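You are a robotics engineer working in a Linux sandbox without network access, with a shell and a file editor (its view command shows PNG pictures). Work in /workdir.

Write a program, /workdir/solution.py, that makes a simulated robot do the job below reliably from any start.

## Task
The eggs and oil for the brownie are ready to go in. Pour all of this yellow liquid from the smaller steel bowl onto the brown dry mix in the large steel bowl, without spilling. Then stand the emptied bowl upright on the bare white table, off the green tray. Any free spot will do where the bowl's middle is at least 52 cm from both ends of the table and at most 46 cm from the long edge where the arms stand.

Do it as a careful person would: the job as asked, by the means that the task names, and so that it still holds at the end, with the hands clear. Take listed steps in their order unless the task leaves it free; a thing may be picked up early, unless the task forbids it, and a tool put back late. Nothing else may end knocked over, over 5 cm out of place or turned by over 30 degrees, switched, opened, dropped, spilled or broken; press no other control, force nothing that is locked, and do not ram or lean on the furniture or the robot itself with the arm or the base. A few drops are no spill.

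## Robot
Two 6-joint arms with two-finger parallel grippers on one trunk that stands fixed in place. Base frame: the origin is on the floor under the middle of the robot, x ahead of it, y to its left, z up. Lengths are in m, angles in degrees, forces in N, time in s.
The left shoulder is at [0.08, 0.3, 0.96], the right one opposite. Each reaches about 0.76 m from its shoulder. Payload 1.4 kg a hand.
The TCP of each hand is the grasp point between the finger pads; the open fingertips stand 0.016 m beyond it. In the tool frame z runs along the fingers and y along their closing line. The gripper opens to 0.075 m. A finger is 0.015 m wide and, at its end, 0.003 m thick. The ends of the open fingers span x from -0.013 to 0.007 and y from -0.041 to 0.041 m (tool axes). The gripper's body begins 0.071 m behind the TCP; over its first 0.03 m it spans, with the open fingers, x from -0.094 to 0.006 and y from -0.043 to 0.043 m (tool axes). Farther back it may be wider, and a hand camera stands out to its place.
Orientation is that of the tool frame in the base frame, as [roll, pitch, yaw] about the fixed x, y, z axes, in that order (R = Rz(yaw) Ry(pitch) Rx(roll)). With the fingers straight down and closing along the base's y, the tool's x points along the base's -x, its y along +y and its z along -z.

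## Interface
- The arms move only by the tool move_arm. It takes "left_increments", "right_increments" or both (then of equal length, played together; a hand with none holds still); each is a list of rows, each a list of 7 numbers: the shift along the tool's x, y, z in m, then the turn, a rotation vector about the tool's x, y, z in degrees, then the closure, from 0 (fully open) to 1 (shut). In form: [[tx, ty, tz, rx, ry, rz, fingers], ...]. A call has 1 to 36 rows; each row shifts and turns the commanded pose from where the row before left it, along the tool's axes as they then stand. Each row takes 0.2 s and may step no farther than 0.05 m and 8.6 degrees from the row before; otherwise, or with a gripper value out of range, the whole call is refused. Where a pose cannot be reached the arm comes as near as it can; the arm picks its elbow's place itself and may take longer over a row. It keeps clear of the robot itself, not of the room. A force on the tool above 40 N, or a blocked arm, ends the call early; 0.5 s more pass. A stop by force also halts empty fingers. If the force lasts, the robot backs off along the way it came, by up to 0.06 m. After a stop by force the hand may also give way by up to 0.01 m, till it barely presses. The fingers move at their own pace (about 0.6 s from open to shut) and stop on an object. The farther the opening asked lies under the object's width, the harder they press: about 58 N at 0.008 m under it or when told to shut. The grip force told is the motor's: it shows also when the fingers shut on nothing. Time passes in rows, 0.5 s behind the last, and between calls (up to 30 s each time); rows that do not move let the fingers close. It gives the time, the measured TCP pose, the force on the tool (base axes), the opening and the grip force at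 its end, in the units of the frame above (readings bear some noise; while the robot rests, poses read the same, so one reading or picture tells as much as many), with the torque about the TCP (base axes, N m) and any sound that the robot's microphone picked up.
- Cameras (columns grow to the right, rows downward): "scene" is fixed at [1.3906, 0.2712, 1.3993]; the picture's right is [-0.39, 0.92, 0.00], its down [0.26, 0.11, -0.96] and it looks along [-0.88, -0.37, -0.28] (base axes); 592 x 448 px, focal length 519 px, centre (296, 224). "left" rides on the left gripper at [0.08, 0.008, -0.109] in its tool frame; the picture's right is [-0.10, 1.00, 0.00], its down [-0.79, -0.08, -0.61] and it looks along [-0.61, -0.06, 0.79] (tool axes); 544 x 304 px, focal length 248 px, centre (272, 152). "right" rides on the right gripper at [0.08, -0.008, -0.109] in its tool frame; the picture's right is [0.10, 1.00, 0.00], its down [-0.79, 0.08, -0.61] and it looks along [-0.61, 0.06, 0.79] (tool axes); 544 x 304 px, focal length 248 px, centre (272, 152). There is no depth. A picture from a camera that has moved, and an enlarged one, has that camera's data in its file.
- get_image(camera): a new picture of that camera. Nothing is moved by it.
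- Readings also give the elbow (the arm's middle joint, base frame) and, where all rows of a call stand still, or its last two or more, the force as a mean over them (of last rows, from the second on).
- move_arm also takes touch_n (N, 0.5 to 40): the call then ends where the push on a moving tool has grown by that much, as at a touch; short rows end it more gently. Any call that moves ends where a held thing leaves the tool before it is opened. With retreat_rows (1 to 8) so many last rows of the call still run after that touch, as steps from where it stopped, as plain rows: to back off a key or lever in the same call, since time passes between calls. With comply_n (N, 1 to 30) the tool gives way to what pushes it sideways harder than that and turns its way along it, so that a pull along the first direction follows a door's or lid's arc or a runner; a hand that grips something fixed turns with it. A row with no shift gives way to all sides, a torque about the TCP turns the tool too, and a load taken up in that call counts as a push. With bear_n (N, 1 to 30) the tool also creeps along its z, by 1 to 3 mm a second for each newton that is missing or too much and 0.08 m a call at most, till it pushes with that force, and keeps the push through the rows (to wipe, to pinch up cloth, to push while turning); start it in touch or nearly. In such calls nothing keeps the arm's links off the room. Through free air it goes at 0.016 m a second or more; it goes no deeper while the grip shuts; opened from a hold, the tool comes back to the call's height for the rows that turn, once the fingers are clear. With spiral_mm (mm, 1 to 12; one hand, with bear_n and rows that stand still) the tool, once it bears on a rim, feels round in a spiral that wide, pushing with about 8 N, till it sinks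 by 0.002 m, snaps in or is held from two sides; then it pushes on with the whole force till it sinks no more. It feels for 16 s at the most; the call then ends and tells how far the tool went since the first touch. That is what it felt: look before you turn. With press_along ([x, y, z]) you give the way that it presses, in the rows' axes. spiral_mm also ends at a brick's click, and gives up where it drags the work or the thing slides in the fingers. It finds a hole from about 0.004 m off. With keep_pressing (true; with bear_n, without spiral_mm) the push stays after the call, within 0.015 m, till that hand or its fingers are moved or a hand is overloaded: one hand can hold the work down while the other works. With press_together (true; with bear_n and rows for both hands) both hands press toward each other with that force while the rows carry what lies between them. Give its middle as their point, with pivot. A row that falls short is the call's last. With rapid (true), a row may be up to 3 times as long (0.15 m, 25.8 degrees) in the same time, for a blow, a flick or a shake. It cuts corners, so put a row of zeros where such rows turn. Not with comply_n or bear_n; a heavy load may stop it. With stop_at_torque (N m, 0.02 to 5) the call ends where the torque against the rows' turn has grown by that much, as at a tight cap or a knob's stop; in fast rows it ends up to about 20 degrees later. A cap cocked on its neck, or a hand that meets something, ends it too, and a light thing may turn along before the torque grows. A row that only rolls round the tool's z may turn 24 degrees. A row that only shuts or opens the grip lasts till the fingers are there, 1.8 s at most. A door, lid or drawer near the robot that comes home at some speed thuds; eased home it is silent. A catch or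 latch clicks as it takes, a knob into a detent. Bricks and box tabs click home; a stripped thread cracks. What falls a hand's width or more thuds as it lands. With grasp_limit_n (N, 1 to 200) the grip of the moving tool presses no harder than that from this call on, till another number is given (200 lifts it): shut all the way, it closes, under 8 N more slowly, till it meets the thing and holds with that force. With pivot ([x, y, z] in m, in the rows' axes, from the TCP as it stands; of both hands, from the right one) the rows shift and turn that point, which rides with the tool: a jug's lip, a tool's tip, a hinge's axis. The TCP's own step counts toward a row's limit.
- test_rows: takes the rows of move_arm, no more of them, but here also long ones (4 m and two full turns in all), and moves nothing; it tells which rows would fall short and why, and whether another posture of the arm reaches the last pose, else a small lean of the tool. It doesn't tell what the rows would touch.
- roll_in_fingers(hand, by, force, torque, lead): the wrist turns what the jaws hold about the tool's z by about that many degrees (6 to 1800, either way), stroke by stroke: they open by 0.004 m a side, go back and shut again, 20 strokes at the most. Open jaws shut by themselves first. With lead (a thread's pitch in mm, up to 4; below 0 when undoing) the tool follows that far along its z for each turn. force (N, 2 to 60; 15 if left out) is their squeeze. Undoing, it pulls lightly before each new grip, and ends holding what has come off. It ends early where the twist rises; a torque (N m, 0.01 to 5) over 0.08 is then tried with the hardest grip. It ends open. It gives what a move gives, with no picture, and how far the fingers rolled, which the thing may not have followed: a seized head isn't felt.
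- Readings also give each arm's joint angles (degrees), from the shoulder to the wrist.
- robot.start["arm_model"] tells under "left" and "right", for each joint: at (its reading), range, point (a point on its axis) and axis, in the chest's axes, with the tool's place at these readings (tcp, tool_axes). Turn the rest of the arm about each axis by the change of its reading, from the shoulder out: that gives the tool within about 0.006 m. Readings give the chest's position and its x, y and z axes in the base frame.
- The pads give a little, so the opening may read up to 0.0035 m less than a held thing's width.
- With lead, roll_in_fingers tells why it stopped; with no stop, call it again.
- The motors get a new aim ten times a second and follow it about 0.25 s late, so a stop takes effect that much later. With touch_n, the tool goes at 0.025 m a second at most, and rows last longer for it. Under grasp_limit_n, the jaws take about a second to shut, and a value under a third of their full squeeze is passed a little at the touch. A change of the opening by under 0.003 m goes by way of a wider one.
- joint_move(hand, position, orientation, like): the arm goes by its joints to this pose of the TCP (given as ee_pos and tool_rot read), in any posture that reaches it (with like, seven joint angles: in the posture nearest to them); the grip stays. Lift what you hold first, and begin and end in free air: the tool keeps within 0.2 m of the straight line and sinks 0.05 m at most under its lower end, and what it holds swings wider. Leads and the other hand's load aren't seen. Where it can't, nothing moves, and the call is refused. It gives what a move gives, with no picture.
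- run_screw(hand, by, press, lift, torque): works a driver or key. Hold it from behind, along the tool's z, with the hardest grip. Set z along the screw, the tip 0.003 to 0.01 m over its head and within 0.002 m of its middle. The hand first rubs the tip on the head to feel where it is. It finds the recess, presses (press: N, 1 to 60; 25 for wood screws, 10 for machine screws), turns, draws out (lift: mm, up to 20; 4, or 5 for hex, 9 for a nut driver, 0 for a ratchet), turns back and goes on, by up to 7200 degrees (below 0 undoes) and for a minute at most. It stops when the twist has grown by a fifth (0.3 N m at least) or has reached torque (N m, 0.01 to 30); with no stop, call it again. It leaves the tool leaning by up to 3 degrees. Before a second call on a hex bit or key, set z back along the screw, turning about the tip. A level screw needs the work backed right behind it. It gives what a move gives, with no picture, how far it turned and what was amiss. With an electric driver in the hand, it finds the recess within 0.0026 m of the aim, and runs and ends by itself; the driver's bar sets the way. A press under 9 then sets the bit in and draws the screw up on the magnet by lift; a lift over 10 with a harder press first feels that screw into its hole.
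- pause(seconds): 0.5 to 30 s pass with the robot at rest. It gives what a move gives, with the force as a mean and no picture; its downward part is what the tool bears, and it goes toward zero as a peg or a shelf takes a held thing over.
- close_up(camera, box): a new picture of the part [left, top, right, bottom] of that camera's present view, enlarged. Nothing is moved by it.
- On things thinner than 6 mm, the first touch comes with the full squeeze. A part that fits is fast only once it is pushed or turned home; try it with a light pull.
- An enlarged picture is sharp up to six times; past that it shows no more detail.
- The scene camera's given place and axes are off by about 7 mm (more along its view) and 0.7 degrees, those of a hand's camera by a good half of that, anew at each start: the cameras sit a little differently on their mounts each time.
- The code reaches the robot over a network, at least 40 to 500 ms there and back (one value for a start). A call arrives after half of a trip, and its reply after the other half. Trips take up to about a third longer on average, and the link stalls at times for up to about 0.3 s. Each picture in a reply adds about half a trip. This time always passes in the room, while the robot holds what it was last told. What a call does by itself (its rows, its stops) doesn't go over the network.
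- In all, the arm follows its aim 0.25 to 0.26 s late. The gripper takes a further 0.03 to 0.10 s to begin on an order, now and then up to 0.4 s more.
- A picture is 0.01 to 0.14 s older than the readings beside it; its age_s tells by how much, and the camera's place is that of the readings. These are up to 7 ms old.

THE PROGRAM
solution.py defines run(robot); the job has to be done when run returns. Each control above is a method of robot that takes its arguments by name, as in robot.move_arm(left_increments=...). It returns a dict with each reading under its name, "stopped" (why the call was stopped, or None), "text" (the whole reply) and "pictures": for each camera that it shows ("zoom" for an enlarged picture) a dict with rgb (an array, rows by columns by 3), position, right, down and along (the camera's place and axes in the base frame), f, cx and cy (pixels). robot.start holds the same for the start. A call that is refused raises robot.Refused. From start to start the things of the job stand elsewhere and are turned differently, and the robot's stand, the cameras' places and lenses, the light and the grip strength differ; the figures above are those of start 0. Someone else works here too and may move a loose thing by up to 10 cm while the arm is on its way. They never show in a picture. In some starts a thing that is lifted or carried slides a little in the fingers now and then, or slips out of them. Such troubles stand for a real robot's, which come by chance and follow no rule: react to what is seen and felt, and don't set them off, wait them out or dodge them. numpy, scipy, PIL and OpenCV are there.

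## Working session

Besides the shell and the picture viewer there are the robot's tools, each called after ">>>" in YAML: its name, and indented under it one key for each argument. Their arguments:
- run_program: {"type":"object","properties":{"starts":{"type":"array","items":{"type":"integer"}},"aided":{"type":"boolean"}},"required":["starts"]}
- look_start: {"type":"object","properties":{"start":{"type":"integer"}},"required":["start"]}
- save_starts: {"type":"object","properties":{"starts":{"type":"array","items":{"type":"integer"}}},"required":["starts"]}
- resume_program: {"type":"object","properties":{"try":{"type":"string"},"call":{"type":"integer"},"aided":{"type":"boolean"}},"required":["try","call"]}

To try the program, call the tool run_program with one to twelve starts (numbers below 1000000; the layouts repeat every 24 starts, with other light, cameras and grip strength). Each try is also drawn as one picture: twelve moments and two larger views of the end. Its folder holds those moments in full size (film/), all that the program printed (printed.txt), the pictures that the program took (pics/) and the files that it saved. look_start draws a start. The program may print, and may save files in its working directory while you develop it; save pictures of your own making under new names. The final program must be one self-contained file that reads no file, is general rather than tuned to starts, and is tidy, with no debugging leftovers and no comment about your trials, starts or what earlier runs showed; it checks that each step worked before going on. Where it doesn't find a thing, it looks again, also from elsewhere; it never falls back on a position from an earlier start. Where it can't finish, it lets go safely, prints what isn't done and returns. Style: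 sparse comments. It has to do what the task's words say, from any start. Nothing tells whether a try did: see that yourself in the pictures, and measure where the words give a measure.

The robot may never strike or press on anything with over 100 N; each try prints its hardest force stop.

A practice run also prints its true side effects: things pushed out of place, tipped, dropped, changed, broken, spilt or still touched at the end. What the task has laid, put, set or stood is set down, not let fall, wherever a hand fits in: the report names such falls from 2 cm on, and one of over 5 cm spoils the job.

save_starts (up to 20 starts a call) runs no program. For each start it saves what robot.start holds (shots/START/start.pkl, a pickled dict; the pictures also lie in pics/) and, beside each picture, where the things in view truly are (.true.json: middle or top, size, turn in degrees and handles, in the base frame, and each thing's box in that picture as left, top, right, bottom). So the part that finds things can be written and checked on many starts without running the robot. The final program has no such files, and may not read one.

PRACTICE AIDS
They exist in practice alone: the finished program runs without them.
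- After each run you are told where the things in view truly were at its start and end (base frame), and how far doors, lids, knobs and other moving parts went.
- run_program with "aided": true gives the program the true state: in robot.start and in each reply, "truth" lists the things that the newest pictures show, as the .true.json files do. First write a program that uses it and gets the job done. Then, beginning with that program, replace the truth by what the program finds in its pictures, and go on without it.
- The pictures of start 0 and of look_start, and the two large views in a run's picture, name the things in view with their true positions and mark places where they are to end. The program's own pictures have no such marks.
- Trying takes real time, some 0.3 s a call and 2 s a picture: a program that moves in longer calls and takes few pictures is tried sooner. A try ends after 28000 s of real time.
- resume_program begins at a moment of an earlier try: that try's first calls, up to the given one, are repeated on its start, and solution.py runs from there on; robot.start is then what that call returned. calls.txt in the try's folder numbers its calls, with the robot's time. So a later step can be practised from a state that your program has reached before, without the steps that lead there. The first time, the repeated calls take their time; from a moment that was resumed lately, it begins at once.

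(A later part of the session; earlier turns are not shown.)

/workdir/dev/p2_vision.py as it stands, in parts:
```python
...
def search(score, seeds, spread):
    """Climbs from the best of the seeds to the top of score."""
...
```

>>> run_program:
  starts: [24007]
  aided: true

```text
start 24007: the program ran to its end; ended at 184 s after 92 calls; force stops 0; side effects: none; picture: runs/025_start24007/film.png
truly, at the start (base frame, m): small mixing bowl middle [0.518, -0.011, 0.95], turned 90.0 degrees; large mixing bowl middle [0.558, 0.234, 0.961], turned 90.0 degrees; white table top [0.62, 0.1, 0.9], turned 90.0 degrees; cake tin middle [0.515, -0.435, 0.937], turned 90.0 degrees; hazelnut dish middle [0.52, 0.595, 0.923], turned 90.0 degrees; fork middle [0.61, 0.293, 0.98], turned -111.0 degrees; serving tray middle [0.555, 0.122, 0.915], turned 90.0 degrees; cereal bowl middle [0.698, -0.347, 0.931], turned 90.0 degrees
truly, at the end (base frame, m): small mixing bowl middle [0.454, -0.221, 0.946], turned 61.0 degrees; large mixing bowl middle [0.558, 0.234, 0.961], turned 90.0 degrees; white table top [0.62, 0.1, 0.9], turned 90.0 degrees; fork middle [0.609, 0.292, 0.98], turned -111.0 degrees; small hanging ring middle [0.415, -0.129, 0.961], turned to 92.1 degrees (shut 8.0, open 100.0)
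truly, parts that move: small hanging ring turns from 8 (shut) to 100 (open) degrees: 90 at the start, 90 to 92.7 on the way, 92.1 at the end; large hanging ring turns from 8 (shut) to 100 (open) degrees: 33.2 at the start, 33.2 to 35 on the way, 35 at the end; split ring turns from -70 (shut) to 70 (open) degrees: 0 at the start, 0 to 0 on the way, 0 at the end
```

```bash
cd /workdir; cp dev/solution_022.py solution.py; cut -c1-230 runs/025_start24007/printed.txt | sed -n 1,110p; cat dev/lib.py; ls runs | cut -c1-3 | uniq -c
```

```text
   1 r 11 t 2.9 (3) e [-0.  0. -1.] lag [-0.1 -0.1 -0.3  0.1  0.  -0. ] ld 0.0/1 w 0.075 0  
   3 l 11 t 9.0 (10) e [-0. -1. -1.] lag [ 0.1 -0.1 -0.3  0.1  0.   0.1] ld 0.0/1 w 0.075 0  
scene [ 0.524 -0.02   0.997] 0.91 [0.563 0.223 1.015] 0.9
viewpoint right [ 0.257 -0.14   1.372] 4.385 [  68.  -13.   80.   75.  -43. -110.]
travel right 0.012 [0.036 0.012] [ 0. -1. -2. -2.  1.  2.]
viewpoint left [0.215 0.284 1.342] 4.21 [-55. -39. 104.  69.  51. 110.]
travel left 0.036 [0.036 0.041] [ 1. -0. -3. -6.  1. -1.]
found [ 0.526 -0.007  0.994] [0.566 0.238 1.016] [0.987 0.736 0.872 0.736 0.705 0.836]
table 0.376 0 1.97 middle 0.096 0.47 0.161
option right 42 [0.087   inf 0.356] -120.0 [-100. -180.  -60.    0.] [ 0.486 -0.204] -140.0 0.025
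option right 48 [0.052   inf 0.342] -120.0 [-100. -180.  -60.    0.] [ 0.486 -0.204] -140.0 0.025
option right 54 [0.031 1.378 0.34 ] -120.0 [-120.     130.      20.       0.075] [ 0.486 -0.204] -140.0 0.025
option left 42 [0.37  0.023 0.763] -170.0 [-140.   70.   20.    0.] [ 0.462 -0.212] 160.0 0.023
option left 48 [0.213 0.018 0.615] -160.0 [-150.   70.   20.    0.] [ 0.462 -0.212] 170.0 0.023
option left 54 [0.109 0.009 0.515] -140.0 [-150.   80.    0.    0.] [ 0.462 -0.212] -180.0 0.023
viewpoint right [ 0.189 -0.27   1.441] 7.098 [  78.  -30.   70.   79.  -45. -110.]
travel right 0.041 [0.045 0.041] [ 3. -2.  1. -4. -2.  5.]
watcher 0.988 0.724 [0.796 0.942 0.993 0.896]
travel left 0.051 [0.059 0.074] [ 0. -0.  0.  0. -0.  0.]
   21 l 24 t 61.6 (81) e [0. 1. 1.] lag [-0.   0.   0.2 -0.3 -0.2 -0.1] ld 0.0/1 w 0.0508 0  
     24 refresh S d [-0.  4. -2.] 0.4 sc 0.95 [0.99 0.91] TRUE-this [-0. -4.  1.] tilt 0/0
     24 refresh L d [ 6.  1. -0.] 0.7 sc 0.71 [0.53 0.89] TRUE-this [-7. -1.  1.] tilt 0/1
inspect [ 0.001 -0.003  0.008] [-3.5 -0.5  2.8] 0.462 0.0
   25 l 10 t 67.5 (91) e [-1. -0. -1.] lag [ 0.2 -0.2  0.2 -0.3 -0.2  0.1] ld 0.0/1 w 0.0508 0  
     27 refresh S d [-0.  4. -2.] 0.5 sc 0.94 [0.97 0.91] TRUE-this [-0. -4.  1.] tilt 0/1
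     27 refresh L d [ 6.  1. -0.] 0.7 sc 0.73 [0.57 0.89] TRUE-this [-7. -1.  1.] tilt 0/1
   28 l 14 t 73.0 (101) e [0. 1. 3.] lag [-0.2  0.4 -0.1 -0.1  0.4 -0.3] ld 0.0/2 w 0.0508 0  
   29 l 3 t 74.5 (103) e [1. 1. 2.] lag [-0.1  0.3 -0.1  0.1  0.   0. ] ld 0.0/3 w 0.0508 0  
     31 refresh S d [-1.  4. -1.] 0.1 sc 0.84 [0.81 0.87] TRUE-this [ 1. -4.  1.] tilt 0/0
     31 refresh L d [-4.  1. -2.] 0.9 sc 0.71 [0.55 0.87] TRUE-this [ 3. -1.  2.] tilt 0/1
  !! moved 32 small mixing bowl [0.518, -0.011, 0.95] [0.523, -0.013, 0.952] 87.0 3
   32 l 6 t 78.9 (132) e [-2.  1. -1.] lag [ 0.   0.1 -0.1 -0.5 -0.2  0.6] ld 0.0/2 w 0.0103 54  
     34 gauge S d [ 8. -3.  5.] 2.8 sc 0.81 [0.79 0.84] TRUE-this [-2. -2. -1.] tilt 3/2
      hold [ 0.092  0.015 -0.036] [-0.604  0.459 -0.652] yellow 0.698 nan
   35 l 7 t 82.5 (145) e [ 0. -0. -0.] lag [-0.  -0.  -0.1  0.3 -0.1  0.5] ld 3.4/34 w 0.0103 54  
      held TRUE-this [-2. -1. -3.] tilt 3/2 room 67.0 69.0
   36 l 9 t 85.2 (150) e [1. 3. 0.] lag [-0.1  0.1  0.2 -0.6 -0.6 -0.1] ld 5.7/56 w 0.0103 54  
      held TRUE-this [-3.  2. -2.] tilt 2/0 room 59.0 61.0
     38 gauge S d [-5. -5. -3.] 1.3 sc 0.78 [0.7  0.87] TRUE-this [ 1.  2. -0.] tilt 2/2
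      hold [ 0.086  0.014 -0.032] [-0.62   0.443 -0.647] yellow 0.603 nan
   39 l 6 t 88.6 (163) e [-2.  0. -3.] lag [-0.1 -0.1 -0.2 -0.3  0.6  0.1] ld 5.7/59 w 0.0103 54  
      held TRUE-this [ 0.  1. -4.] tilt 2/0 room 52.0 54.0
     41 gauge S d [3. 0. 1.] 0.6 sc 0.80 [0.71 0.89] TRUE-this [-1.  1. -1.] tilt 2/1
      hold [ 0.089  0.014 -0.033] [-0.624  0.449 -0.64 ] yellow 0.636 nan
   42 l 5 t 91.8 (172) e [-1. -0. -8.] lag [-0.  -0.7 -0.3 -0.   0.5  0.1] ld 5.7/64 w 0.0103 54  
      held TRUE-this [ -3.  -0. -11.] tilt 2/0 room 49.0 51.0
     44 gauge S d [ 1. -0.  1.] 0.2 sc 0.79 [0.7  0.89] TRUE-this [-3.  1. -3.] tilt 2/1
      hold [ 0.09   0.015 -0.033] [-0.625  0.446 -0.641] yellow 0.627 nan
   45 l 5 t 95.2 (180) e [ 0. -1. -6.] lag [-0.1 -0.6 -0.1  0.1  0.4  0.1] ld 5.7/60 w 0.0103 54  
      held TRUE-this [-3. -0. -9.] tilt 2/0 room 42.0 45.0
     47 gauge S d [ 1.  1. -0.] 0.6 sc 0.76 [0.64 0.88] TRUE-this [-3. -0. -3.] tilt 2/1
      hold [ 0.091  0.015 -0.034] [-0.618  0.454 -0.642] yellow 0.663 nan
   48 l 8 t 99.0 (189) e [-1.  1.  2.] lag [-0.1  0.1  0.5 -0.6  0.5  0.1] ld 5.7/50 w 0.0103 54  
      held TRUE-this [-4. -0. -0.] tilt 1/0 room 19.0 21.0
     50 gauge S d [-6.  1. -2.] 0.4 sc 0.70 [0.55 0.84] TRUE-this [ 4. -2. -0.] tilt 1/1
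      hold [ 0.085  0.014 -0.033] [-0.613  0.46  -0.643] yellow 0.533 nan
     50 track L d [ 1.  3. -2.] 0.4 sc 0.59 [0.3  0.89] TRUE-this [-1. -2.  3.] tilt 0/0
   51 l 9 t 103.3 (198) e [-1. -2. -6.] lag [ 0.1 -0.4 -0.3 -0.1  0.3  0.3] ld 5.7/57 w 0.0103 54  
   52 l 9 t 106.0 (205) e [-1. -2. -8.] lag [ 0.1 -0.6 -0.3 -0.5  0.5  0.5] ld 5.7/57 w 0.0103 54  
      held TRUE-this [  3.  -2. -10.] tilt 23/22 room 30.0 21.0
     54 gauge S d [13. -1.  2.] 1.4 sc 0.63 [0.37 0.88] TRUE-this [-8.  0. -2.] tilt 23/21
      hold [ 0.095  0.015 -0.034] [-0.626  0.439 -0.645] yellow nan nan
     54 track L d [ 0.  3. -2.] 0.4 sc 0.65 [0.42 0.87] TRUE-this [-1. -3.  3.] tilt 0/0
   55 l 8 t 110.5 (223) e [-1. -2. -1.] lag [ 0.1 -0.2  0.2 -0.2  0.3  0.7] ld 5.7/48 w 0.0103 54  
   56 l 8 t 113.0 (240) e [-2. -2. -2.] lag [ 0.1 -0.3  0.1 -0.5  0.5  0.9] ld 5.7/50 w 0.0103 54  
   57 l 8 t 115.5 (276) e [-1. -3. -4.] lag [ 0.2 -0.6  0.2 -0.5  0.6  0.9] ld 5.5/51 w 0.0103 54  
      held TRUE-this [-9. -4. -5.] tilt 45/42 room 29.0 29.0
     59 gauge S d [ 6. -0.  4.] 2.3 sc 0.55 [0.25 0.85] TRUE-this [-11.   2.  -4.] tilt 45/45
      hold [ 0.095  0.015 -0.041] [-0.604  0.471 -0.643] yellow nan nan
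   60 l 9 t 119.5 (403) e [-0. -2. -4.] lag [ 0.  -0.5 -0.  -0.1  0.6  0.7] ld 4.9/45 w 0.0103 54  
   61 l 9 t 122.5 (517) e [-0. -3.  2.] lag [ 0.1 -0.5  0.9 -0.3  0.5  0.5] ld 4.3/34 w 0.0103 54  
   62 l 9 t 125.1 (613) e [-1. -2.  3.] lag [ 0.1 -0.   0.3  0.1  0.3  0.7] ld 3.6/28 w 0.01 54  
   63 l 9 t 127.8 (696) e [ 0. -1.  1.] lag [ 0.2 -0.4  0.7 -0.6  0.1  0. ] ld 3.0/23 w 0.01 54  
      held TRUE-this [-8. -2.  3.] tilt 72/72 room 43.0 32.0
      hold [ 0.095  0.015 -0.041] [-0.604  0.471 -0.643] yellow nan nan
   66 l 11 t 132.0 (870) e [ 0. -1. -4.] lag [ 0.1 -0.1 -0.2 -0.7 -0.   0.3] ld 2.3/22 w 0.01 54  
   67 l 11 t 135.1 (975) e [ 2. -1. -4.] lag [ 0.2 -0.3  0.  -0.9 -0.3  0.2] ld 2.3/21 w 0.01 54  
      held TRUE-this [-11.  -4.   1.] tilt 103/102 room 40.0 40.0
   68 l 8 t 137.6 (1050) e [ 2. -1. -4.] lag [ 0.2 -0.3  0.1 -0.9 -0.2  0.2] ld 2.3/21 w 0.01 54  
   69 l 8 t 140.1 (1121) e [ 2. -1. -4.] lag [ 0.2 -0.3  0.1 -1.  -0.3  0.1] ld 2.3/21 w 0.01 54  
   70 l 8 t 142.5 (1212) e [ 2. -1. -4.] lag [ 0.2 -0.3 -0.  -0.7 -0.3  0.2] ld 2.3/21 w 0.01 54  
   71 l 8 t 145.0 (1222) e [ 2. -1. -4.] lag [ 0.2 -0.3 -0.  -0.7 -0.3  0.2] ld 2.3/21 w 0.01 54  
   72 l 10 t 147.9 (1303) e [-2. -0.  0.] lag [-0.1  0.2 -0.3  0.1  0.7  0.8] ld 2.3/19 w 0.01 54  
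   73 l 10 t 150.8 (1401) e [-1. -0. -0.] lag [-0.1 -0.1  0.3 -0.5  0.5  0.2] ld 2.3/18 w 0.01 54  
      held TRUE-this [-12.   1.  -2.] tilt 22/22 room 29.0 28.0
     75 gauge S d [-5. -0.  2.] 3.2 sc 0.62 [0.42 0.82] TRUE-this [-8.  2. -2.] tilt 22/22
      hold [ 0.092  0.015 -0.038] [-0.585  0.438 -0.683] yellow nan nan
   76 l 8 t 154.5 (1526) e [-2.  1.  1.] lag [-0.   0.1  0.3 -0.7  0.1  0.2] ld 2.3/18 w 0.01 53  
   77 l 8 t 157.0 (1588) e [ 1. -0.  0.] lag [-0.1 -0.2  0.3 -0.1  0.2  0.1] ld 2.3/20 w 0.01 54  
      held TRUE-this [-3.  6. -4.] tilt 2/0 room 4.0 4.0
     79 gauge S d [-3.  8. -5.] 1.4 sc 0.63 [0.56 0.71] TRUE-this [-1. -2. -1.] tilt 2/1
      hold [ 0.088  0.014 -0.034] [-0.602  0.441 -0.666] yellow 0.0 nan
   80 l 7 t 160.7 (1687) e [-2. -0. -9.] lag [ 0.2 -0.8 -0.1 -0.5 -0.2  0.4] ld 2.3/31 w 0.01 54  
   81 l 7 t 162.9 (1748) e [-2.  0.  3.] lag [ 0.2 -0.   0.9 -1.1 -0.3  0.4] ld 2.3/22 w 0.01 53  
      held TRUE-this [-3. -1.  2.] tilt 1/0 room 17.0 6.0
     83 gauge S d [-1.  1. -0.] 1.4 sc 0.75 [0.72 0.78] TRUE-this [-1. -3. -0.] tilt 1/1
      hold [ 0.087  0.014 -0.032] [-0.604  0.42  -0.678] yellow 0.0 nan
   84 l 10 t 167.1 (1863) e [-2. -0. -1.] lag [ 0.1 -0.1  0.1 -0.2  0.2  0.3] ld 2.3/26 w 0.01 54  
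      held TRUE-this [-2. -2. -2.] tilt 2/0 room 24.0 16.0
   85 l 9 t 169.7 (1939) e [ 0. -3.  3.] lag [ 0.1 -0.1  0.5  0.2  0.1  0.1] ld 0.0/4 w 0.01 54  
      held TRUE-this [ 1. -5.  5.] tilt 1/0 room 27.0 25.0
     87 gauge S d [ 2. -4.  1.] 2.2 sc 0.75 [0.7 0.8] TRUE-this [-1.  0.  0.] tilt 1/2
      hold [ 0.089  0.014 -0.035] [-0.62   0.44  -0.649] yellow 0.0 nan
   88 l 5 t 173.2 (2037) e [ 0. -3.  3.] lag [ 0.1 -0.1  0.5  0.2  0.1  0. ] ld 0.0/4 w 0.0505 0  
   89 l 15 t 177.2 (2154) e [-0. -2. -4.] lag [ 0.1 -0.7  0.3 -0.1 -0.   0.3] ld 0.0/4 w 0.0505 0  
travel left 0.065 [0.097 0.065] [ 0. -0.  0.  0. -0.  0.]
   90 l 22 t 182.6 (2365) e [ 0. -1.  1.] lag [0.1 0.  0.1 0.1 0.1 0.2] ld 0.0/1 w 0.0505 0  
placed [ 0.462 -0.213  0.99 ] 1.234 0.886 0.022
cpu 21
                                                                                                                                                                                                                                      
from common import *
import glob,sys
exec(''.join(open('/workdir/dev/'+f).read() for f in 'p1_geom.py dbg.py p2_vision.py p3_table.py p4_arm.py p5_plan.py p6_job.py'.split()))
def mk(d):
    N=d['nominal'];return View(dict(rgb=d['rgb'],f=d['f'],cx=d['centre'][0]+.5,cy=d['centre'][1]+.5,right=N[:3,0],down=N[:3,1],along=N[:3,2],position=N[:3,3]),d['pose'])
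def logs(pat):
    for f in sorted(glob.glob('/workdir/runs/%s/log.pkl'%pat)):
        s=int(f.split('start')[1].split('/')[0]);yield f.split('/')[-2],pickle.load(open(f,'rb')),load(s%24)[1]
def drawn(v,bowls):
    im=v.rgb.astype('u1').copy()
    for b,T in bowls:
        for u in v.project(carry(T,b.radius*circle(36))):
            if abs(u).max()<2000: cv2.circle(im,(int(u[0]*8),int(u[1]*8)),7,(255,0,0),-1,cv2.LINE_AA,3)
    return im
class R: pass

def rect(P,c,hx,hy): return np.hypot(np.maximum(abs(P[...,0]-c[0])-hx,0),np.maximum(abs(P[...,1]-c[1])-hy,0))
def clearance(T,xy):
    t=table(T);P=np.array(xy[:2])-t;Tr=np.array(T['small mixing bowl']['centre'][:2])-t+[.037,.133]
    d=dict(tray=min(rect(P,Tr,.145,.222),rect(P,Tr,.05,.2485))-.078,tin=norm(P-[-.105,-.535])-.202,cereal=norm(P-[.078,-.447])-.158,nut=norm(P-[-.1,.495])-.13,near=P[0]+.21,far=.2-P[0],end=.4-abs(P[1]),large=norm(P-Tr-[.003,.112])-.243)
    return {k:int(v*1000) for k,v in sorted(d.items(),key=lambda x:x[1])[:3]}
      1 003
      1 004
      2 005
      6 006
      6 007
      2 008
      1 009
     12 010
      8 011
      1 012
      1 013
      1 014
     10 015
      6 016
     12 017
      1 018
     10 019
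      9 020
     12 021
     12 022
      4 023
     12 024
      1 025
```

```bash
cd /workdir; grep -H -B1 -A2 "FAULT" runs/*/printed.txt | cut -c1-420 | head -60; echo; grep -c "pause\|joint_move" runs/02[1-4]*/calls.txt | grep -v ":0"; echo; grep -H "anew" runs/0{15,16,17,18,19,2}*/printed.txt | cut -c1-160
```

```text
runs/015_start49/printed.txt-   53 r 7 t 111.7 (376) e [-13. -18. -47.] lag [-0.1 -2.4 -1.  -7.1 -0.4  2. ] ld 5.7/117 w 0.0103 57 stopped in row 7 (right hand): the arm was blocked; the commanded pose is now the measured one ['stops so far: 1', 'stopped in row 7 (right hand): the arm was blocked; the commanded pose is now the measured one']
runs/015_start49/printed.txt:FAULT stopped in row 7 (right hand): the arm was blocked; the commanded pose is now the measured one True
runs/015_start49/printed.txt-   54 r 0 t 112.9 (402) e [  2.   5. -13.] lag [-0.  -1.5 -0.3  0.9 -0.1  0. ] ld 5.7/76 w 0.0101 57  ['stops so far: 1']
runs/015_start49/printed.txt-   55 r 7 t 115.7 (427) e [-12. -17. -36.] lag [-0.2 -1.7 -1.  -5.5 -0.   1.7] ld 5.7/109 w 0.0103 58 stopped in row 7 (right hand): the arm was blocked; the commanded pose is now the measured one ['stops so far: 2', 'stopped in row 7 (right hand): the arm was blocked; the commanded pose is now the measured one']
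runs/015_start49/printed.txt:FAULT stopped in row 7 (right hand): the arm was blocked; the commanded pose is now the measured one True
runs/015_start49/printed.txt-   56 r 0 t 116.8 (447) e [  0.   1. -15.] lag [-0.1 -1.3 -0.6  0.5  0.  -0.3] ld 5.7/81 w 0.0101 57  ['stops so far: 2']
runs/015_start49/printed.txt-      held TRUE-this [  5.  -3. -17.] tilt 2/0 room 40.0 12.0
--
runs/015_start65/printed.txt-   34 l 11 t 83.5 (231) e [-16.  12. -28.] lag [ 0.  -0.5 -1.1 -5.1  0.   1.8] ld 5.7/106 w 0.0105 60 stopped in row 11 (left hand): the arm was blocked; the commanded pose is now the measured one ['stops so far: 1', 'stopped in row 11 (left hand): the arm was blocked; the commanded pose is now the measured one']
runs/015_start65/printed.txt:FAULT stopped in row 11 (left hand): the arm was blocked; the commanded pose is now the measured one True
runs/015_start65/printed.txt-   35 l 0 t 84.7 (282) e [ -1.   2. -10.] lag [-0.1 -0.5 -0.7  0.  -0.2  0.1] ld 5.7/82 w 0.0105 60  ['stops so far: 1']
runs/015_start65/printed.txt-      held TRUE-this [ 2.  3. -6.] tilt 5/0 room 47.0 50.0
--
runs/015_start72/printed.txt-   37 r 8 t 71.3 (283) e [18.  6. 47.] lag [ 0.1  1.8  1.7  7.  -1.2 -2.4] ld 5.7/2 w 0.0 46 stopped in row 8 (right hand): the held thing left the tool; the commanded pose is now the measured one ['stopped in row 8 (right hand): the held thing left the tool; the commanded pose is now the measured one']
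runs/015_start72/printed.txt:FAULT stopped in row 8 (right hand): the held thing left the tool; the commanded pose is now the measured one False
runs/015_start72/printed.txt-Taking the job up anew: the right arm stopped early (stopped in row 8 (right hand): the held thing left the tool; the commanded pose is now the measured one).
runs/015_start72/printed.txt-   39 r 5 t 73.9 (334) e [0. 0. 0.] lag [ 0.  -0.   0.   0.  -0.1  0.1] ld 0.0/0 w 0.0562 0  
--
runs/015_start78/printed.txt-   54 r 8 t 105.6 (336) e [-15. -20. -40.] lag [-0.2 -1.5 -1.2 -6.6  0.2  1.9] ld 5.7/115 w 0.0099 58 stopped in row 8 (right hand): the arm was blocked; the commanded pose is now the measured one ['stops so far: 1', 'stopped in row 8 (right hand): the arm was blocked; the commanded pose is now the measured one']
runs/015_start78/printed.txt:FAULT stopped in row 8 (right hand): the arm was blocked; the commanded pose is now the measured one True
runs/015_start78/printed.txt-   55 r 0 t 106.5 (363) e [ -1.  -1. -15.] lag [-0.1 -1.1 -0.6 -0.4  0.1  0.3] ld 5.7/83 w 0.0099 58  ['stops so far: 1']
runs/015_start78/printed.txt-      held TRUE-this [ -4.  -2. -10.] tilt 6/0 room 45.0 24.0
--
runs/015_start80/printed.txt-   59 r 7 t 111.2 (799) e [ 20. -13.  34.] lag [ 0.3  1.2  0.   8.6  0.  -2.8] ld 2.9/20 w 0.0 42 stopped in row 7 (right hand): the held thing left the tool; the commanded pose is now the measured one ['stopped in row 7 (right hand): the held thing left the tool; the commanded pose is now the measured one']
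runs/015_start80/printed.txt:FAULT stopped in row 7 (right hand): the held thing left the tool; the commanded pose is now the measured one False
runs/015_start80/printed.txt-Taking the job up anew: the right arm stopped early (stopped in row 7 (right hand): the held thing left the tool; the commanded pose is now the measured one).
runs/015_start80/printed.txt-   61 r 5 t 114.4 (813) e [ 1. -0.  1.] lag [-0.  -0.   0.   0.2  0.  -0. ] ld 0.0/0 w 0.0559 0  
--
runs/016_start80/printed.txt-   37 r 8 t 76.5 (296) e [ 18.   4. -28.] lag [  0.1   4.6 -17.5  22.6  -0.2  -2.3] ld 5.7/81 w 0.0 42 stopped in row 1 (right hand): the held thing left the tool; the commanded pose is now the measured one ['stopped in row 1 (right hand): the held thing left the tool; the commanded pose is now the measured one']
runs/016_start80/printed.txt:FAULT stopped in row 1 (right hand): the held thing left the tool; the commanded pose is now the measured one True
runs/016_start80/printed.txt-   38 r 0 t 77.7 (303) e [16.  6. 52.] lag [ 0.1  1.8  1.6  7.9 -0.9 -2.7] ld 5.7/1 w 0.0 42  
runs/016_start80/printed.txt-      held TRUE-this [ -14.  -26. -138.] tilt 23/0 room 55.0 47.0
--
runs/017_start87/printed.txt-   36 r 7 t 77.9 (414) e [17.  5. 37.] lag [-0.1  1.5  0.9  5.9 -2.4 -2.2] ld 5.7/6 w 0.0 42 stopped in row 7 (right hand): the held thing left the tool; the commanded pose is now the measured one ['stopped in row 7 (right hand): the held thing left the tool; the commanded pose is now the measured one']
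runs/017_start87/printed.txt:FAULT stopped in row 7 (right hand): the held thing left the tool; the commanded pose is now the measured one False
runs/017_start87/printed.txt-Taking the job up anew: the bowl slipped out of the fingers.
runs/017_start87/printed.txt-   38 r 5 t 81.1 (435) e [-0. -0. -0.] lag [ 0.  0. -0. -0. -0.  0.] ld 0.0/0 w 0.0509 0  
--
runs/017_start87/printed.txt-   138 r 8 t 261.4 (1588) e [ 48.   8. 117.] lag [ 0.1  4.9  3.3 15.5 -4.9 -6.1] ld 2.9/101 w 0.0024 53 stopped in row 8 (right hand): the arm was blocked; the commanded pose is now the measured one ['stops so far: 1', 'stopped in row 8 (right hand): the arm was blocked; the commanded pose is now the measured one']
runs/017_start87/printed.txt:FAULT stopped in row 8 (right hand): the arm was blocked; the commanded pose is now the measured one False
runs/017_start87/printed.txt-   139 r 0 t 262.4 (1611) e [0. 1. 2.] lag [ 0.1  0.1 -0.   0.2 -0.3 -0.7] ld 2.9/31 w 0.0024 54  ['stops so far: 1']
runs/017_start87/printed.txt-Taking the job up anew: the arm stopped early (stopped in row 8 (right hand): the arm was blocked; the commanded pose is now the measured one).
--
runs/017_start87/printed.txt-   149 r 9 t 275.4 (1883) e [ 51.   6. 121.] lag [-0.   4.7  3.8 16.2 -4.  -5.9] ld 0.0/132 w 0.0024 54 stopped in row 9 (right hand): the arm was blocked; the commanded pose is now the measured one ['stops so far: 2', 'stopped in row 9 (right hand): the arm was blocked; the commanded pose is now the measured one']
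runs/017_start87/printed.txt:FAULT stopped in row 9 (right hand): the arm was blocked; the commanded pose is now the measured one False
runs/017_start87/printed.txt-   150 r 0 t 276.4 (1904) e [0. 1. 1.] lag [-0.   0.  -0.   0.1 -0.2  0. ] ld 0.0/1 w 0.0024 54  ['stops so far: 2']
runs/017_start87/printed.txt-Taking the job up anew: the arm stopped early (stopped in row 9 (right hand): the arm was blocked; the commanded pose is now the measured one).
--
runs/017_start87/printed.txt-   154 r 13 t 281.8 (2002) e [39. 11. 75.] lag [-0.4  2.3  2.  12.6 -4.3 -3.3] ld 0.0/84 w 0.0024 54 stopped in row 13 (right hand): the arm was blocked; the commanded pose is now the measured one ['stops so far: 3', 'stopped in row 13 (right hand): the arm was blocked; the commanded pose is now the measured one']
runs/017_start87/printed.txt:FAULT stopped in row 13 (right hand): the arm was blocked; the commanded pose is now the measured one False
runs/017_start87/printed.txt-   155 r 0 t 282.9 (2025) e [0. 2. 1.] lag [-0.   0.  -0.   0.1 -0.6 -0. ] ld 0.0/2 w 0.0024 54  ['stops so far: 3']
runs/017_start87/printed.txt-Taking the job up anew: the arm stopped early (stopped in row 13 (right hand): the arm was blocked; the commanded pose is now the measured one).
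--
runs/017_start87/printed.txt-   159 r 10 t 287.7 (2095) e [38. 14. 76.] lag [-0.6  2.4  2.2 12.2 -5.  -2.8] ld 0.0/85 w 0.0024 53 stopped in row 10 (right hand): the arm was blocked; the commanded pose is now the measured one ['stops so far: 4', 'stopped in row 10 (right hand): the arm was blocked; the commanded pose is now the measured one']
runs/017_start87/printed.txt:FAULT stopped in row 10 (right hand): the arm was blocked; the commanded pose is now the measured one False
runs/017_start87/printed.txt-   160 r 0 t 288.7 (2108) e [-0.  1.  0.] lag [-0.2  0.   0.  -0.1  0.1 -0. ] ld 0.0/1 w 0.0024 54  ['stops so far: 4']
runs/017_start87/printed.txt-Taking the job up anew: the arm stopped early (stopped in row 10 (right hand): the arm was blocked; the commanded pose is now the measured one).
--
runs/017_start87/printed.txt-   164 r 10 t 293.4 (2174) e [37. 15. 76.] lag [-0.6  2.5  2.3 11.9 -5.1 -2.4] ld 0.0/85 w 0.0024 54 stopped in row 10 (right hand): the arm was blocked; the commanded pose is now the measured one ['stops so far: 5', 'stopped in row 10 (right hand): the arm was blocked; the commanded pose is now the measured one']
runs/017_start87/printed.txt:FAULT stopped in row 10 (right hand): the arm was blocked; the commanded pose is now the measured one False

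runs/024_start24001/calls.txt:2
runs/024_start24005/calls.txt:3
runs/024_start24007/calls.txt:2
runs/024_start24010/calls.txt:2
runs/024_start24014/calls.txt:2
runs/024_start24016/calls.txt:2
runs/024_start24018/calls.txt:2

runs/015_start72/printed.txt:Taking the job up anew: the right arm stopped early (stopped in row 8 (right hand): the held thing left the tool; the commanded pos
runs/015_start80/printed.txt:Taking the job up anew: the right arm stopped early (stopped in row 7 (right hand): the held thing left the tool; the commanded pos
runs/016_start80/printed.txt:Taking the job up anew: the bowl slipped in the fingers.
runs/017_start83/printed.txt:Taking the job up anew: the bowl has slid in the fingers.
runs/017_start83/printed.txt:Taking the job up anew: the bowl has slid in the fingers.
runs/017_start83/printed.txt:Taking the job up anew: the bowl has slid in the fingers.
runs/017_start84/printed.txt:Taking the job up anew: the bowl has slid in the fingers.
runs/017_start87/printed.txt:Taking the job up anew: the bowl slipped out of the fingers.
runs/017_start87/printed.txt:Taking the job up anew: the bowl has slid in the fingers.
runs/017_start87/printed.txt:Taking the job up anew: the rim has slid to the fingertips.
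runs/017_start87/printed.txt:Taking the job up anew: the arm stopped early (stopped in row 8 (right hand): the arm was blocked; the commanded pose is now the me
runs/017_start87/printed.txt:Taking the job up anew: the arm stopped early (stopped in row 9 (right hand): the arm was blocked; the commanded pose is now the me
runs/017_start87/printed.txt:Taking the job up anew: the arm stopped early (stopped in row 13 (right hand): the arm was blocked; the commanded pose is now the m
runs/017_start87/printed.txt:Taking the job up anew: the arm stopped early (stopped in row 10 (right hand): the arm was blocked; the commanded pose is now the m
runs/017_start87/printed.txt:Taking the job up anew: the arm stopped early (stopped in row 10 (right hand): the arm was blocked; the commanded pose is now the m
runs/017_start88/printed.txt:Taking the job up anew: the arm stopped early (out of reach).
runs/017_start88/printed.txt:Taking the job up anew: the bowl has slid in the fingers.
runs/017_start88/printed.txt:Taking the job up anew: the bowl has slid in the fingers.
runs/017_start88/printed.txt:Taking the job up anew: the bowl has slid in the fingers.
runs/017_start89/printed.txt:Taking the job up anew: a bowl was moved.
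runs/020_start80/printed.txt:Taking the job up anew: the bowl has slid in the fingers.
runs/020_start80/printed.txt:Taking the job up anew: the bowl has slid in the fingers.
runs/020_start87/printed.txt:Taking the job up anew: the bowl slipped.
runs/020_start87/printed.txt:Taking the job up anew: the right arm stopped early (out of reach).
runs/020_start87/printed.txt:Taking the job up anew: the bowl doesn't come to stand.
runs/020_start87/printed.txt:Taking the job up anew: the bowl has slid in the fingers.
runs/020_start87/printed.txt:Taking the job up anew: the bowl doesn't come to stand.
runs/020_start87/printed.txt:Taking the job up anew: the bowl has slid in the fingers.
runs/020_start87/printed.txt:Taking the job up anew: the bowl doesn't come to stand.
runs/020_start87/printed.txt:Taking the job up anew: the bowl has slid in the fingers.
runs/020_start87/printed.txt:Taking the job up anew: the bowl doesn't come to stand.
runs/020_start87/printed.txt:Taking the job up anew: the right arm stopped early (out of reach).
runs/020_start87/printed.txt:Taking the job up anew: the bowl doesn't come to stand.
runs/020_start88/printed.txt:Taking the job up anew: the hand no longer bears the bowl.
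runs/020_start88/printed.txt:Taking the job up anew: the way is out of reach.
runs/020_start88/printed.txt:Taking the job up anew: the way is out of reach.
runs/020_start88/printed.txt:Taking the job up anew: the way is out of reach.
runs/020_start88/printed.txt:Taking the job up anew: the way is out of reach.
runs/020_start88/printed.txt:Taking the job up anew: the way is out of reach.
runs/020_start88/printed.txt:Taking the job up anew: the right arm stopped early (out of reach).
runs/020_start88/printed.txt:Taking the job up anew: the bowl doesn't come to stand.
runs/020_start90/printed.txt:Taking the job up anew: the way is out of reach.
runs/020_start90/printed.txt:Taking the job up anew: the way is out of reach.
runs/020_start90/printed.txt:Taking the job up anew: the way is out of reach.
runs/020_start90/printed.txt:Taking the job up anew: the bowl slipped.
runs/020_start90/printed.txt:Taking the job up anew: the bowl slipped.
runs/020_start90/printed.txt:Taking the job up anew: the bowl slipped.
runs/020_start90/printed.txt:Taking the job up anew: the right arm stopped early (stopped in row 9 (right hand): the arm was blocked; the commanded pose is now 
runs/020_start90/printed.txt:Taking the job up anew: the right arm stopped early (stopped in row 3 (right hand): the arm was blocked; the commanded pose is now 
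runs/020_start90/printed.txt:Taking the job up anew: the right arm stopped early (stopped in row 9 (right hand): the arm was blocked; the commanded pose is now 
runs/020_start90/printed.txt:Taking the job up anew: the right arm stopped early (stopped in row 3 (right hand): the arm was blocked; the commanded pose is now 
runs/020_start90/printed.txt:Taking the job up anew: the right arm stopped early (stopped in row 3 (right hand): the arm was blocked; the commanded pose is now 
runs/020_start90/printed.txt:Taking the job up anew: the right arm stopped early (stopped in row 3 (right hand): the arm was blocked; the commanded pose is now 
runs/021_start106/printed.txt:Taking the job up anew: the bowl has slid in the fingers.
runs/021_start110/printed.txt:Taking the job up anew: the bowl has slid in the fingers.
runs/023_start88/printed.txt:Taking the job up anew: the bowl has slid in the fingers.
runs/023_start88/printed.txt:Taking the job up anew: the hand no longer bears the bowl.
runs/024_start24010/printed.txt:Taking the job up anew: the bowl has slid in the fingers.
runs/024_start24015/printed.txt:Taking the job up anew: the bowl has slid in the fingers.
```

```bash
cd /workdir; python3 - <<'E'
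import glob,re,numpy as np
rows=[]
for f in sorted(glob.glob('runs/0[12]*/printed.txt')):
    if f[5:8]<'017': continue
    for l in open(f):
        m=re.search(r'(\d+) gauge S d (\[.*?\]) ([\d.]+) sc ([-\d.]+) \[ ?([-\d.]+) +([-\d.]+) *\](.*)',l)
        if m: rows.append((max(float(m[5]),float(m[6])),f[5:-12],m[1],m[2],m[3],m[4],m[5],m[6],m[7]))
print(len(rows))
for r in sorted(rows)[:25]: print(*r)
print('by mean')
for r in sorted(rows,key=lambda r:float(r[5]))[:25]: print(*r)
E
```

```text
631
0.3 020_start90 293 [-32.  10. -22.] 5.0 0.30 0.3 0.29  TRUE-this [-49. -44. -49.] tilt 45/11
0.33 017_start82 65 [ 22.   2. -19.] 11.1 0.32 0.31 0.33  TRUE-this [ -8. -15. -46.] tilt 11/19
0.35 017_start87 158 [  5.  31. -23.] 12.0 0.35 0.34 0.35  TRUE-this [-18. -84. -95.] tilt 50/30
0.35 020_start90 349 [-21. -28. -28.] 9.8 0.32 0.35 0.28  TRUE-this [-66.  -0. -44.] tilt 46/17
0.36 020_start90 268 [-14.   4.  -0.] 9.3 0.36 0.36 0.36  TRUE-this [-25. -41. -51.] tilt 40/9
0.36 020_start90 272 [-15.   3. -18.] 10.6 0.35 0.36 0.35  TRUE-this [-30. -47. -52.] tilt 45/7
0.36 020_start90 278 [-19.   4. -26.] 8.4 0.33 0.36 0.29  TRUE-this [-35. -43. -52.] tilt 43/9
0.36 020_start90 289 [-30.  15. -13.] 9.7 0.35 0.34 0.36  TRUE-this [-34. -42. -46.] tilt 44/6
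0.36 020_start90 307 [-35.  22.  -9.] 11.6 0.34 0.36 0.32  TRUE-this [-42. -51. -55.] tilt 48/12
0.36 020_start90 319 [-35.  15. -18.] 12.0 0.33 0.3 0.36  TRUE-this [-39. -44. -46.] tilt 48/9
0.36 020_start90 330 [-35.  24.  -9.] 12.4 0.33 0.36 0.31  TRUE-this [-43. -51. -56.] tilt 48/13
0.36 020_start90 341 [-35.  15. -17.] 11.1 0.34 0.31 0.36  TRUE-this [-39. -44. -47.] tilt 48/9
0.37 017_start87 142 [ 28.  31. -19.] 13.2 0.32 0.37 0.27  TRUE-this [-19. -83. -97.] tilt 46/18
0.37 017_start87 163 [  8.  31. -29.] 7.0 0.35 0.37 0.34  TRUE-this [-19. -85. -88.] tilt 51/24
0.37 017_start87 168 [  9.  30. -28.] 7.0 0.35 0.37 0.33  TRUE-this [-19. -86. -88.] tilt 52/24
0.37 017_start87 173 [ 10.  30. -28.] 7.0 0.35 0.37 0.33  TRUE-this [-20. -86. -88.] tilt 52/24
0.37 020_start90 304 [-21. -31. -31.] 6.6 0.32 0.37 0.27  TRUE-this [-68.  -0. -41.] tilt 45/19
0.37 020_start90 311 [-21. -30. -26.] 6.3 0.32 0.37 0.27  TRUE-this [-67.  -0. -42.] tilt 45/18
0.37 020_start90 352 [-28.   7. -14.] 4.2 0.31 0.37 0.25  TRUE-this [-51. -45. -50.] tilt 48/13
0.38 017_start87 153 [  5.  31. -26.] 9.3 0.34 0.38 0.3  TRUE-this [-10. -80. -94.] tilt 47/34
0.38 020_start90 286 [-35.  12. -30.] 15.5 0.34 0.38 0.3  TRUE-this [-34. -40. -43.] tilt 44/7
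0.38 020_start90 296 [-28.   6. -15.] 5.3 0.32 0.38 0.27  TRUE-this [-52. -45. -50.] tilt 48/14
0.38 020_start90 300 [-19. -30. -25.] 7.3 0.32 0.38 0.27  TRUE-this [-67.   1. -43.] tilt 45/18
0.38 020_start90 323 [-19. -30. -25.] 7.4 0.32 0.38 0.27  TRUE-this [-68.   1. -43.] tilt 45/18
0.38 020_start90 334 [-20. -29. -24.] 7.8 0.33 0.38 0.28  TRUE-this [-66.   0. -43.] tilt 45/17
by mean
0.3 020_start90 293 [-32.  10. -22.] 5.0 0.30 0.3 0.29  TRUE-this [-49. -44. -49.] tilt 45/11
0.37 020_start90 352 [-28.   7. -14.] 4.2 0.31 0.37 0.25  TRUE-this [-51. -45. -50.] tilt 48/13
0.38 020_start90 356 [-20. -30. -25.] 6.8 0.31 0.38 0.25  TRUE-this [-68.   0. -43.] tilt 45/19
0.46 017_start82 59 [-28.   6.   4.] 9.1 0.32 0.17 0.46  TRUE-this [ 35.  -9. -77.] tilt 20/8
0.33 017_start82 65 [ 22.   2. -19.] 11.1 0.32 0.31 0.33  TRUE-this [ -8. -15. -46.] tilt 11/19
0.37 017_start87 142 [ 28.  31. -19.] 13.2 0.32 0.37 0.27  TRUE-this [-19. -83. -97.] tilt 46/18
0.38 020_start90 296 [-28.   6. -15.] 5.3 0.32 0.38 0.27  TRUE-this [-52. -45. -50.] tilt 48/14
0.38 020_start90 300 [-19. -30. -25.] 7.3 0.32 0.38 0.27  TRUE-this [-67.   1. -43.] tilt 45/18
0.37 020_start90 304 [-21. -31. -31.] 6.6 0.32 0.37 0.27  TRUE-this [-68.  -0. -41.] tilt 45/19
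0.37 020_start90 311 [-21. -30. -26.] 6.3 0.32 0.37 0.27  TRUE-this [-67.  -0. -42.] tilt 45/18
0.39 020_start90 316 [-22. -29. -31.] 6.4 0.32 0.39 0.25  TRUE-this [-66.  -0. -42.] tilt 45/18
0.38 020_start90 323 [-19. -30. -25.] 7.4 0.32 0.38 0.27  TRUE-this [-68.   1. -43.] tilt 45/18
0.38 020_start90 338 [-19. -30. -29.] 8.1 0.32 0.38 0.27  TRUE-this [-67.  -0. -43.] tilt 46/18
0.39 020_start90 345 [-19. -28. -25.] 8.1 0.32 0.39 0.25  TRUE-this [-68.  -1. -43.] tilt 45/18
0.35 020_start90 349 [-21. -28. -28.] 9.8 0.32 0.35 0.28  TRUE-this [-66.  -0. -44.] tilt 46/17
0.42 017_start87 131 [ 34.   9. -30.] 16.0 0.33 0.24 0.42  TRUE-this [-63. -70. -82.] tilt 58/15
0.36 020_start90 278 [-19.   4. -26.] 8.4 0.33 0.36 0.29  TRUE-this [-35. -43. -52.] tilt 43/9
0.36 020_start90 319 [-35.  15. -18.] 12.0 0.33 0.3 0.36  TRUE-this [-39. -44. -46.] tilt 48/9
0.39 020_start90 327 [-19. -30. -29.] 7.0 0.33 0.39 0.26  TRUE-this [-68.  -0. -43.] tilt 45/17
0.36 020_start90 330 [-35.  24.  -9.] 12.4 0.33 0.36 0.31  TRUE-this [-43. -51. -56.] tilt 48/13
0.38 020_start90 334 [-20. -29. -24.] 7.8 0.33 0.38 0.28  TRUE-this [-66.   0. -43.] tilt 45/17
0.42 017_start87 136 [ 29.  30. -35.] 11.9 0.34 0.27 0.42  TRUE-this [-29. -76. -77.] tilt 49/5
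0.41 017_start87 147 [31. 25. -8.] 12.6 0.34 0.27 0.41  TRUE-this [ -37.  -76. -102.] tilt 48/16
0.38 017_start87 153 [  5.  31. -26.] 9.3 0.34 0.38 0.3  TRUE-this [-10. -80. -94.] tilt 47/34
0.38 020_start90 286 [-35.  12. -30.] 15.5 0.34 0.38 0.3  TRUE-this [-34. -40. -43.] tilt 44/7
```

```bash
cd /workdir; for f in runs/024*/calls.txt; do if grep -q "pause\|joint_move" $f; then echo $f; grep -B2 -A1 "pause\|joint_move" $f | tr '\n' '|'; echo; fi; done; for s in 24007 24001 24016; do ls -l --time-style=full-iso runs/024_start$s/pics/*zoom.png | awk '{print substr($7,1,8), $9}' | sed 's/runs.*pics.//' | tr '\n' ' '; echo; done; grep -h "FAULT" runs/*/printed.txt | cut -c1-60 | sed 's/row [0-9]*//' | sort | uniq -c
```

```text
runs/024_start24001/calls.txt
57 92.9 s close_up|58 95.7 s move_arm|59 99.6 s pause|60 100.5 s joint_move|61 103.1 s move_arm|
runs/024_start24005/calls.txt
49 97.5 s move_arm|50 100.6 s move_arm|51 101.7 s joint_move|52 102.0 s get_image|--|56 109.7 s get_image|57 110.2 s close_up|58 114.8 s pause|59 115.9 s joint_move|60 118.7 s move_arm|
runs/024_start24007/calls.txt
53 106.5 s get_image|54 107.1 s close_up|55 112.3 s pause|56 113.5 s joint_move|57 116.1 s move_arm|
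runs/024_start24010/calls.txt
122 190.5 s get_image|123 190.6 s close_up|124 195.0 s pause|125 195.8 s joint_move|126 198.3 s move_arm|
runs/024_start24014/calls.txt
56 99.5 s close_up|57 102.7 s move_arm|58 107.0 s pause|59 107.9 s joint_move|60 110.7 s move_arm|
runs/024_start24016/calls.txt
56 100.5 s close_up|57 103.6 s move_arm|58 107.6 s pause|59 108.5 s joint_move|60 111.3 s move_arm|
runs/024_start24018/calls.txt
56 93.3 s close_up|57 96.3 s move_arm|58 100.4 s pause|59 101.3 s joint_move|60 104.0 s move_arm|
00:00:00 014_zoom.png 00:00:00 032_zoom.png 00:00:00 036_zoom.png 00:00:00 041_zoom.png 00:00:00 045_zoom.png 00:00:00 050_zoom.png 00:00:00 053_zoom.png 00:00:00 057_zoom.png 00:00:00 060_zoom.png 00:00:00 064_zoom.png 00:00:00 069_zoom.png 00:00:00 076_zoom.png 00:00:00 084_zoom.png 00:00:00 097_zoom.png 00:00:00 101_zoom.png 00:00:00 106_zoom.png 00:00:00 111_zoom.png 00:00:00 115_zoom.png 00:00:00 120_zoom.png 00:00:00 126_zoom.png 
00:00:00 011_zoom.png 00:00:00 029_zoom.png 00:00:00 032_zoom.png 00:00:00 037_zoom.png 00:00:00 040_zoom.png 00:00:00 045_zoom.png 00:00:00 048_zoom.png 00:00:00 052_zoom.png 00:00:00 055_zoom.png 00:00:00 059_zoom.png 00:00:00 064_zoom.png 00:00:00 070_zoom.png 00:00:00 080_zoom.png 00:00:00 094_zoom.png 00:00:00 099_zoom.png 00:00:00 103_zoom.png 00:00:00 109_zoom.png 00:00:00 115_zoom.png 
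00:00:00 011_zoom.png 00:00:00 029_zoom.png 00:00:00 033_zoom.png 00:00:00 038_zoom.png 00:00:00 042_zoom.png 00:00:00 047_zoom.png 00:00:00 050_zoom.png 00:00:00 054_zoom.png 00:00:00 057_zoom.png 00:00:00 061_zoom.png 00:00:00 066_zoom.png 00:00:00 071_zoom.png 00:00:00 081_zoom.png 00:00:00 095_zoom.png 00:00:00 099_zoom.png 00:00:00 104_zoom.png 00:00:00 109_zoom.png 00:00:00 118_zoom.png 
      5 FAULT out of reach True
      1 FAULT stopped in  (left hand): the arm was blocked; th
      4 FAULT stopped in  (right hand): the arm was blocked; t
     15 FAULT stopped in  (right hand): the arm was blocked; th
      1 FAULT stopped in  (right hand): the held thing left th
      5 FAULT stopped in  (right hand): the held thing left the
```

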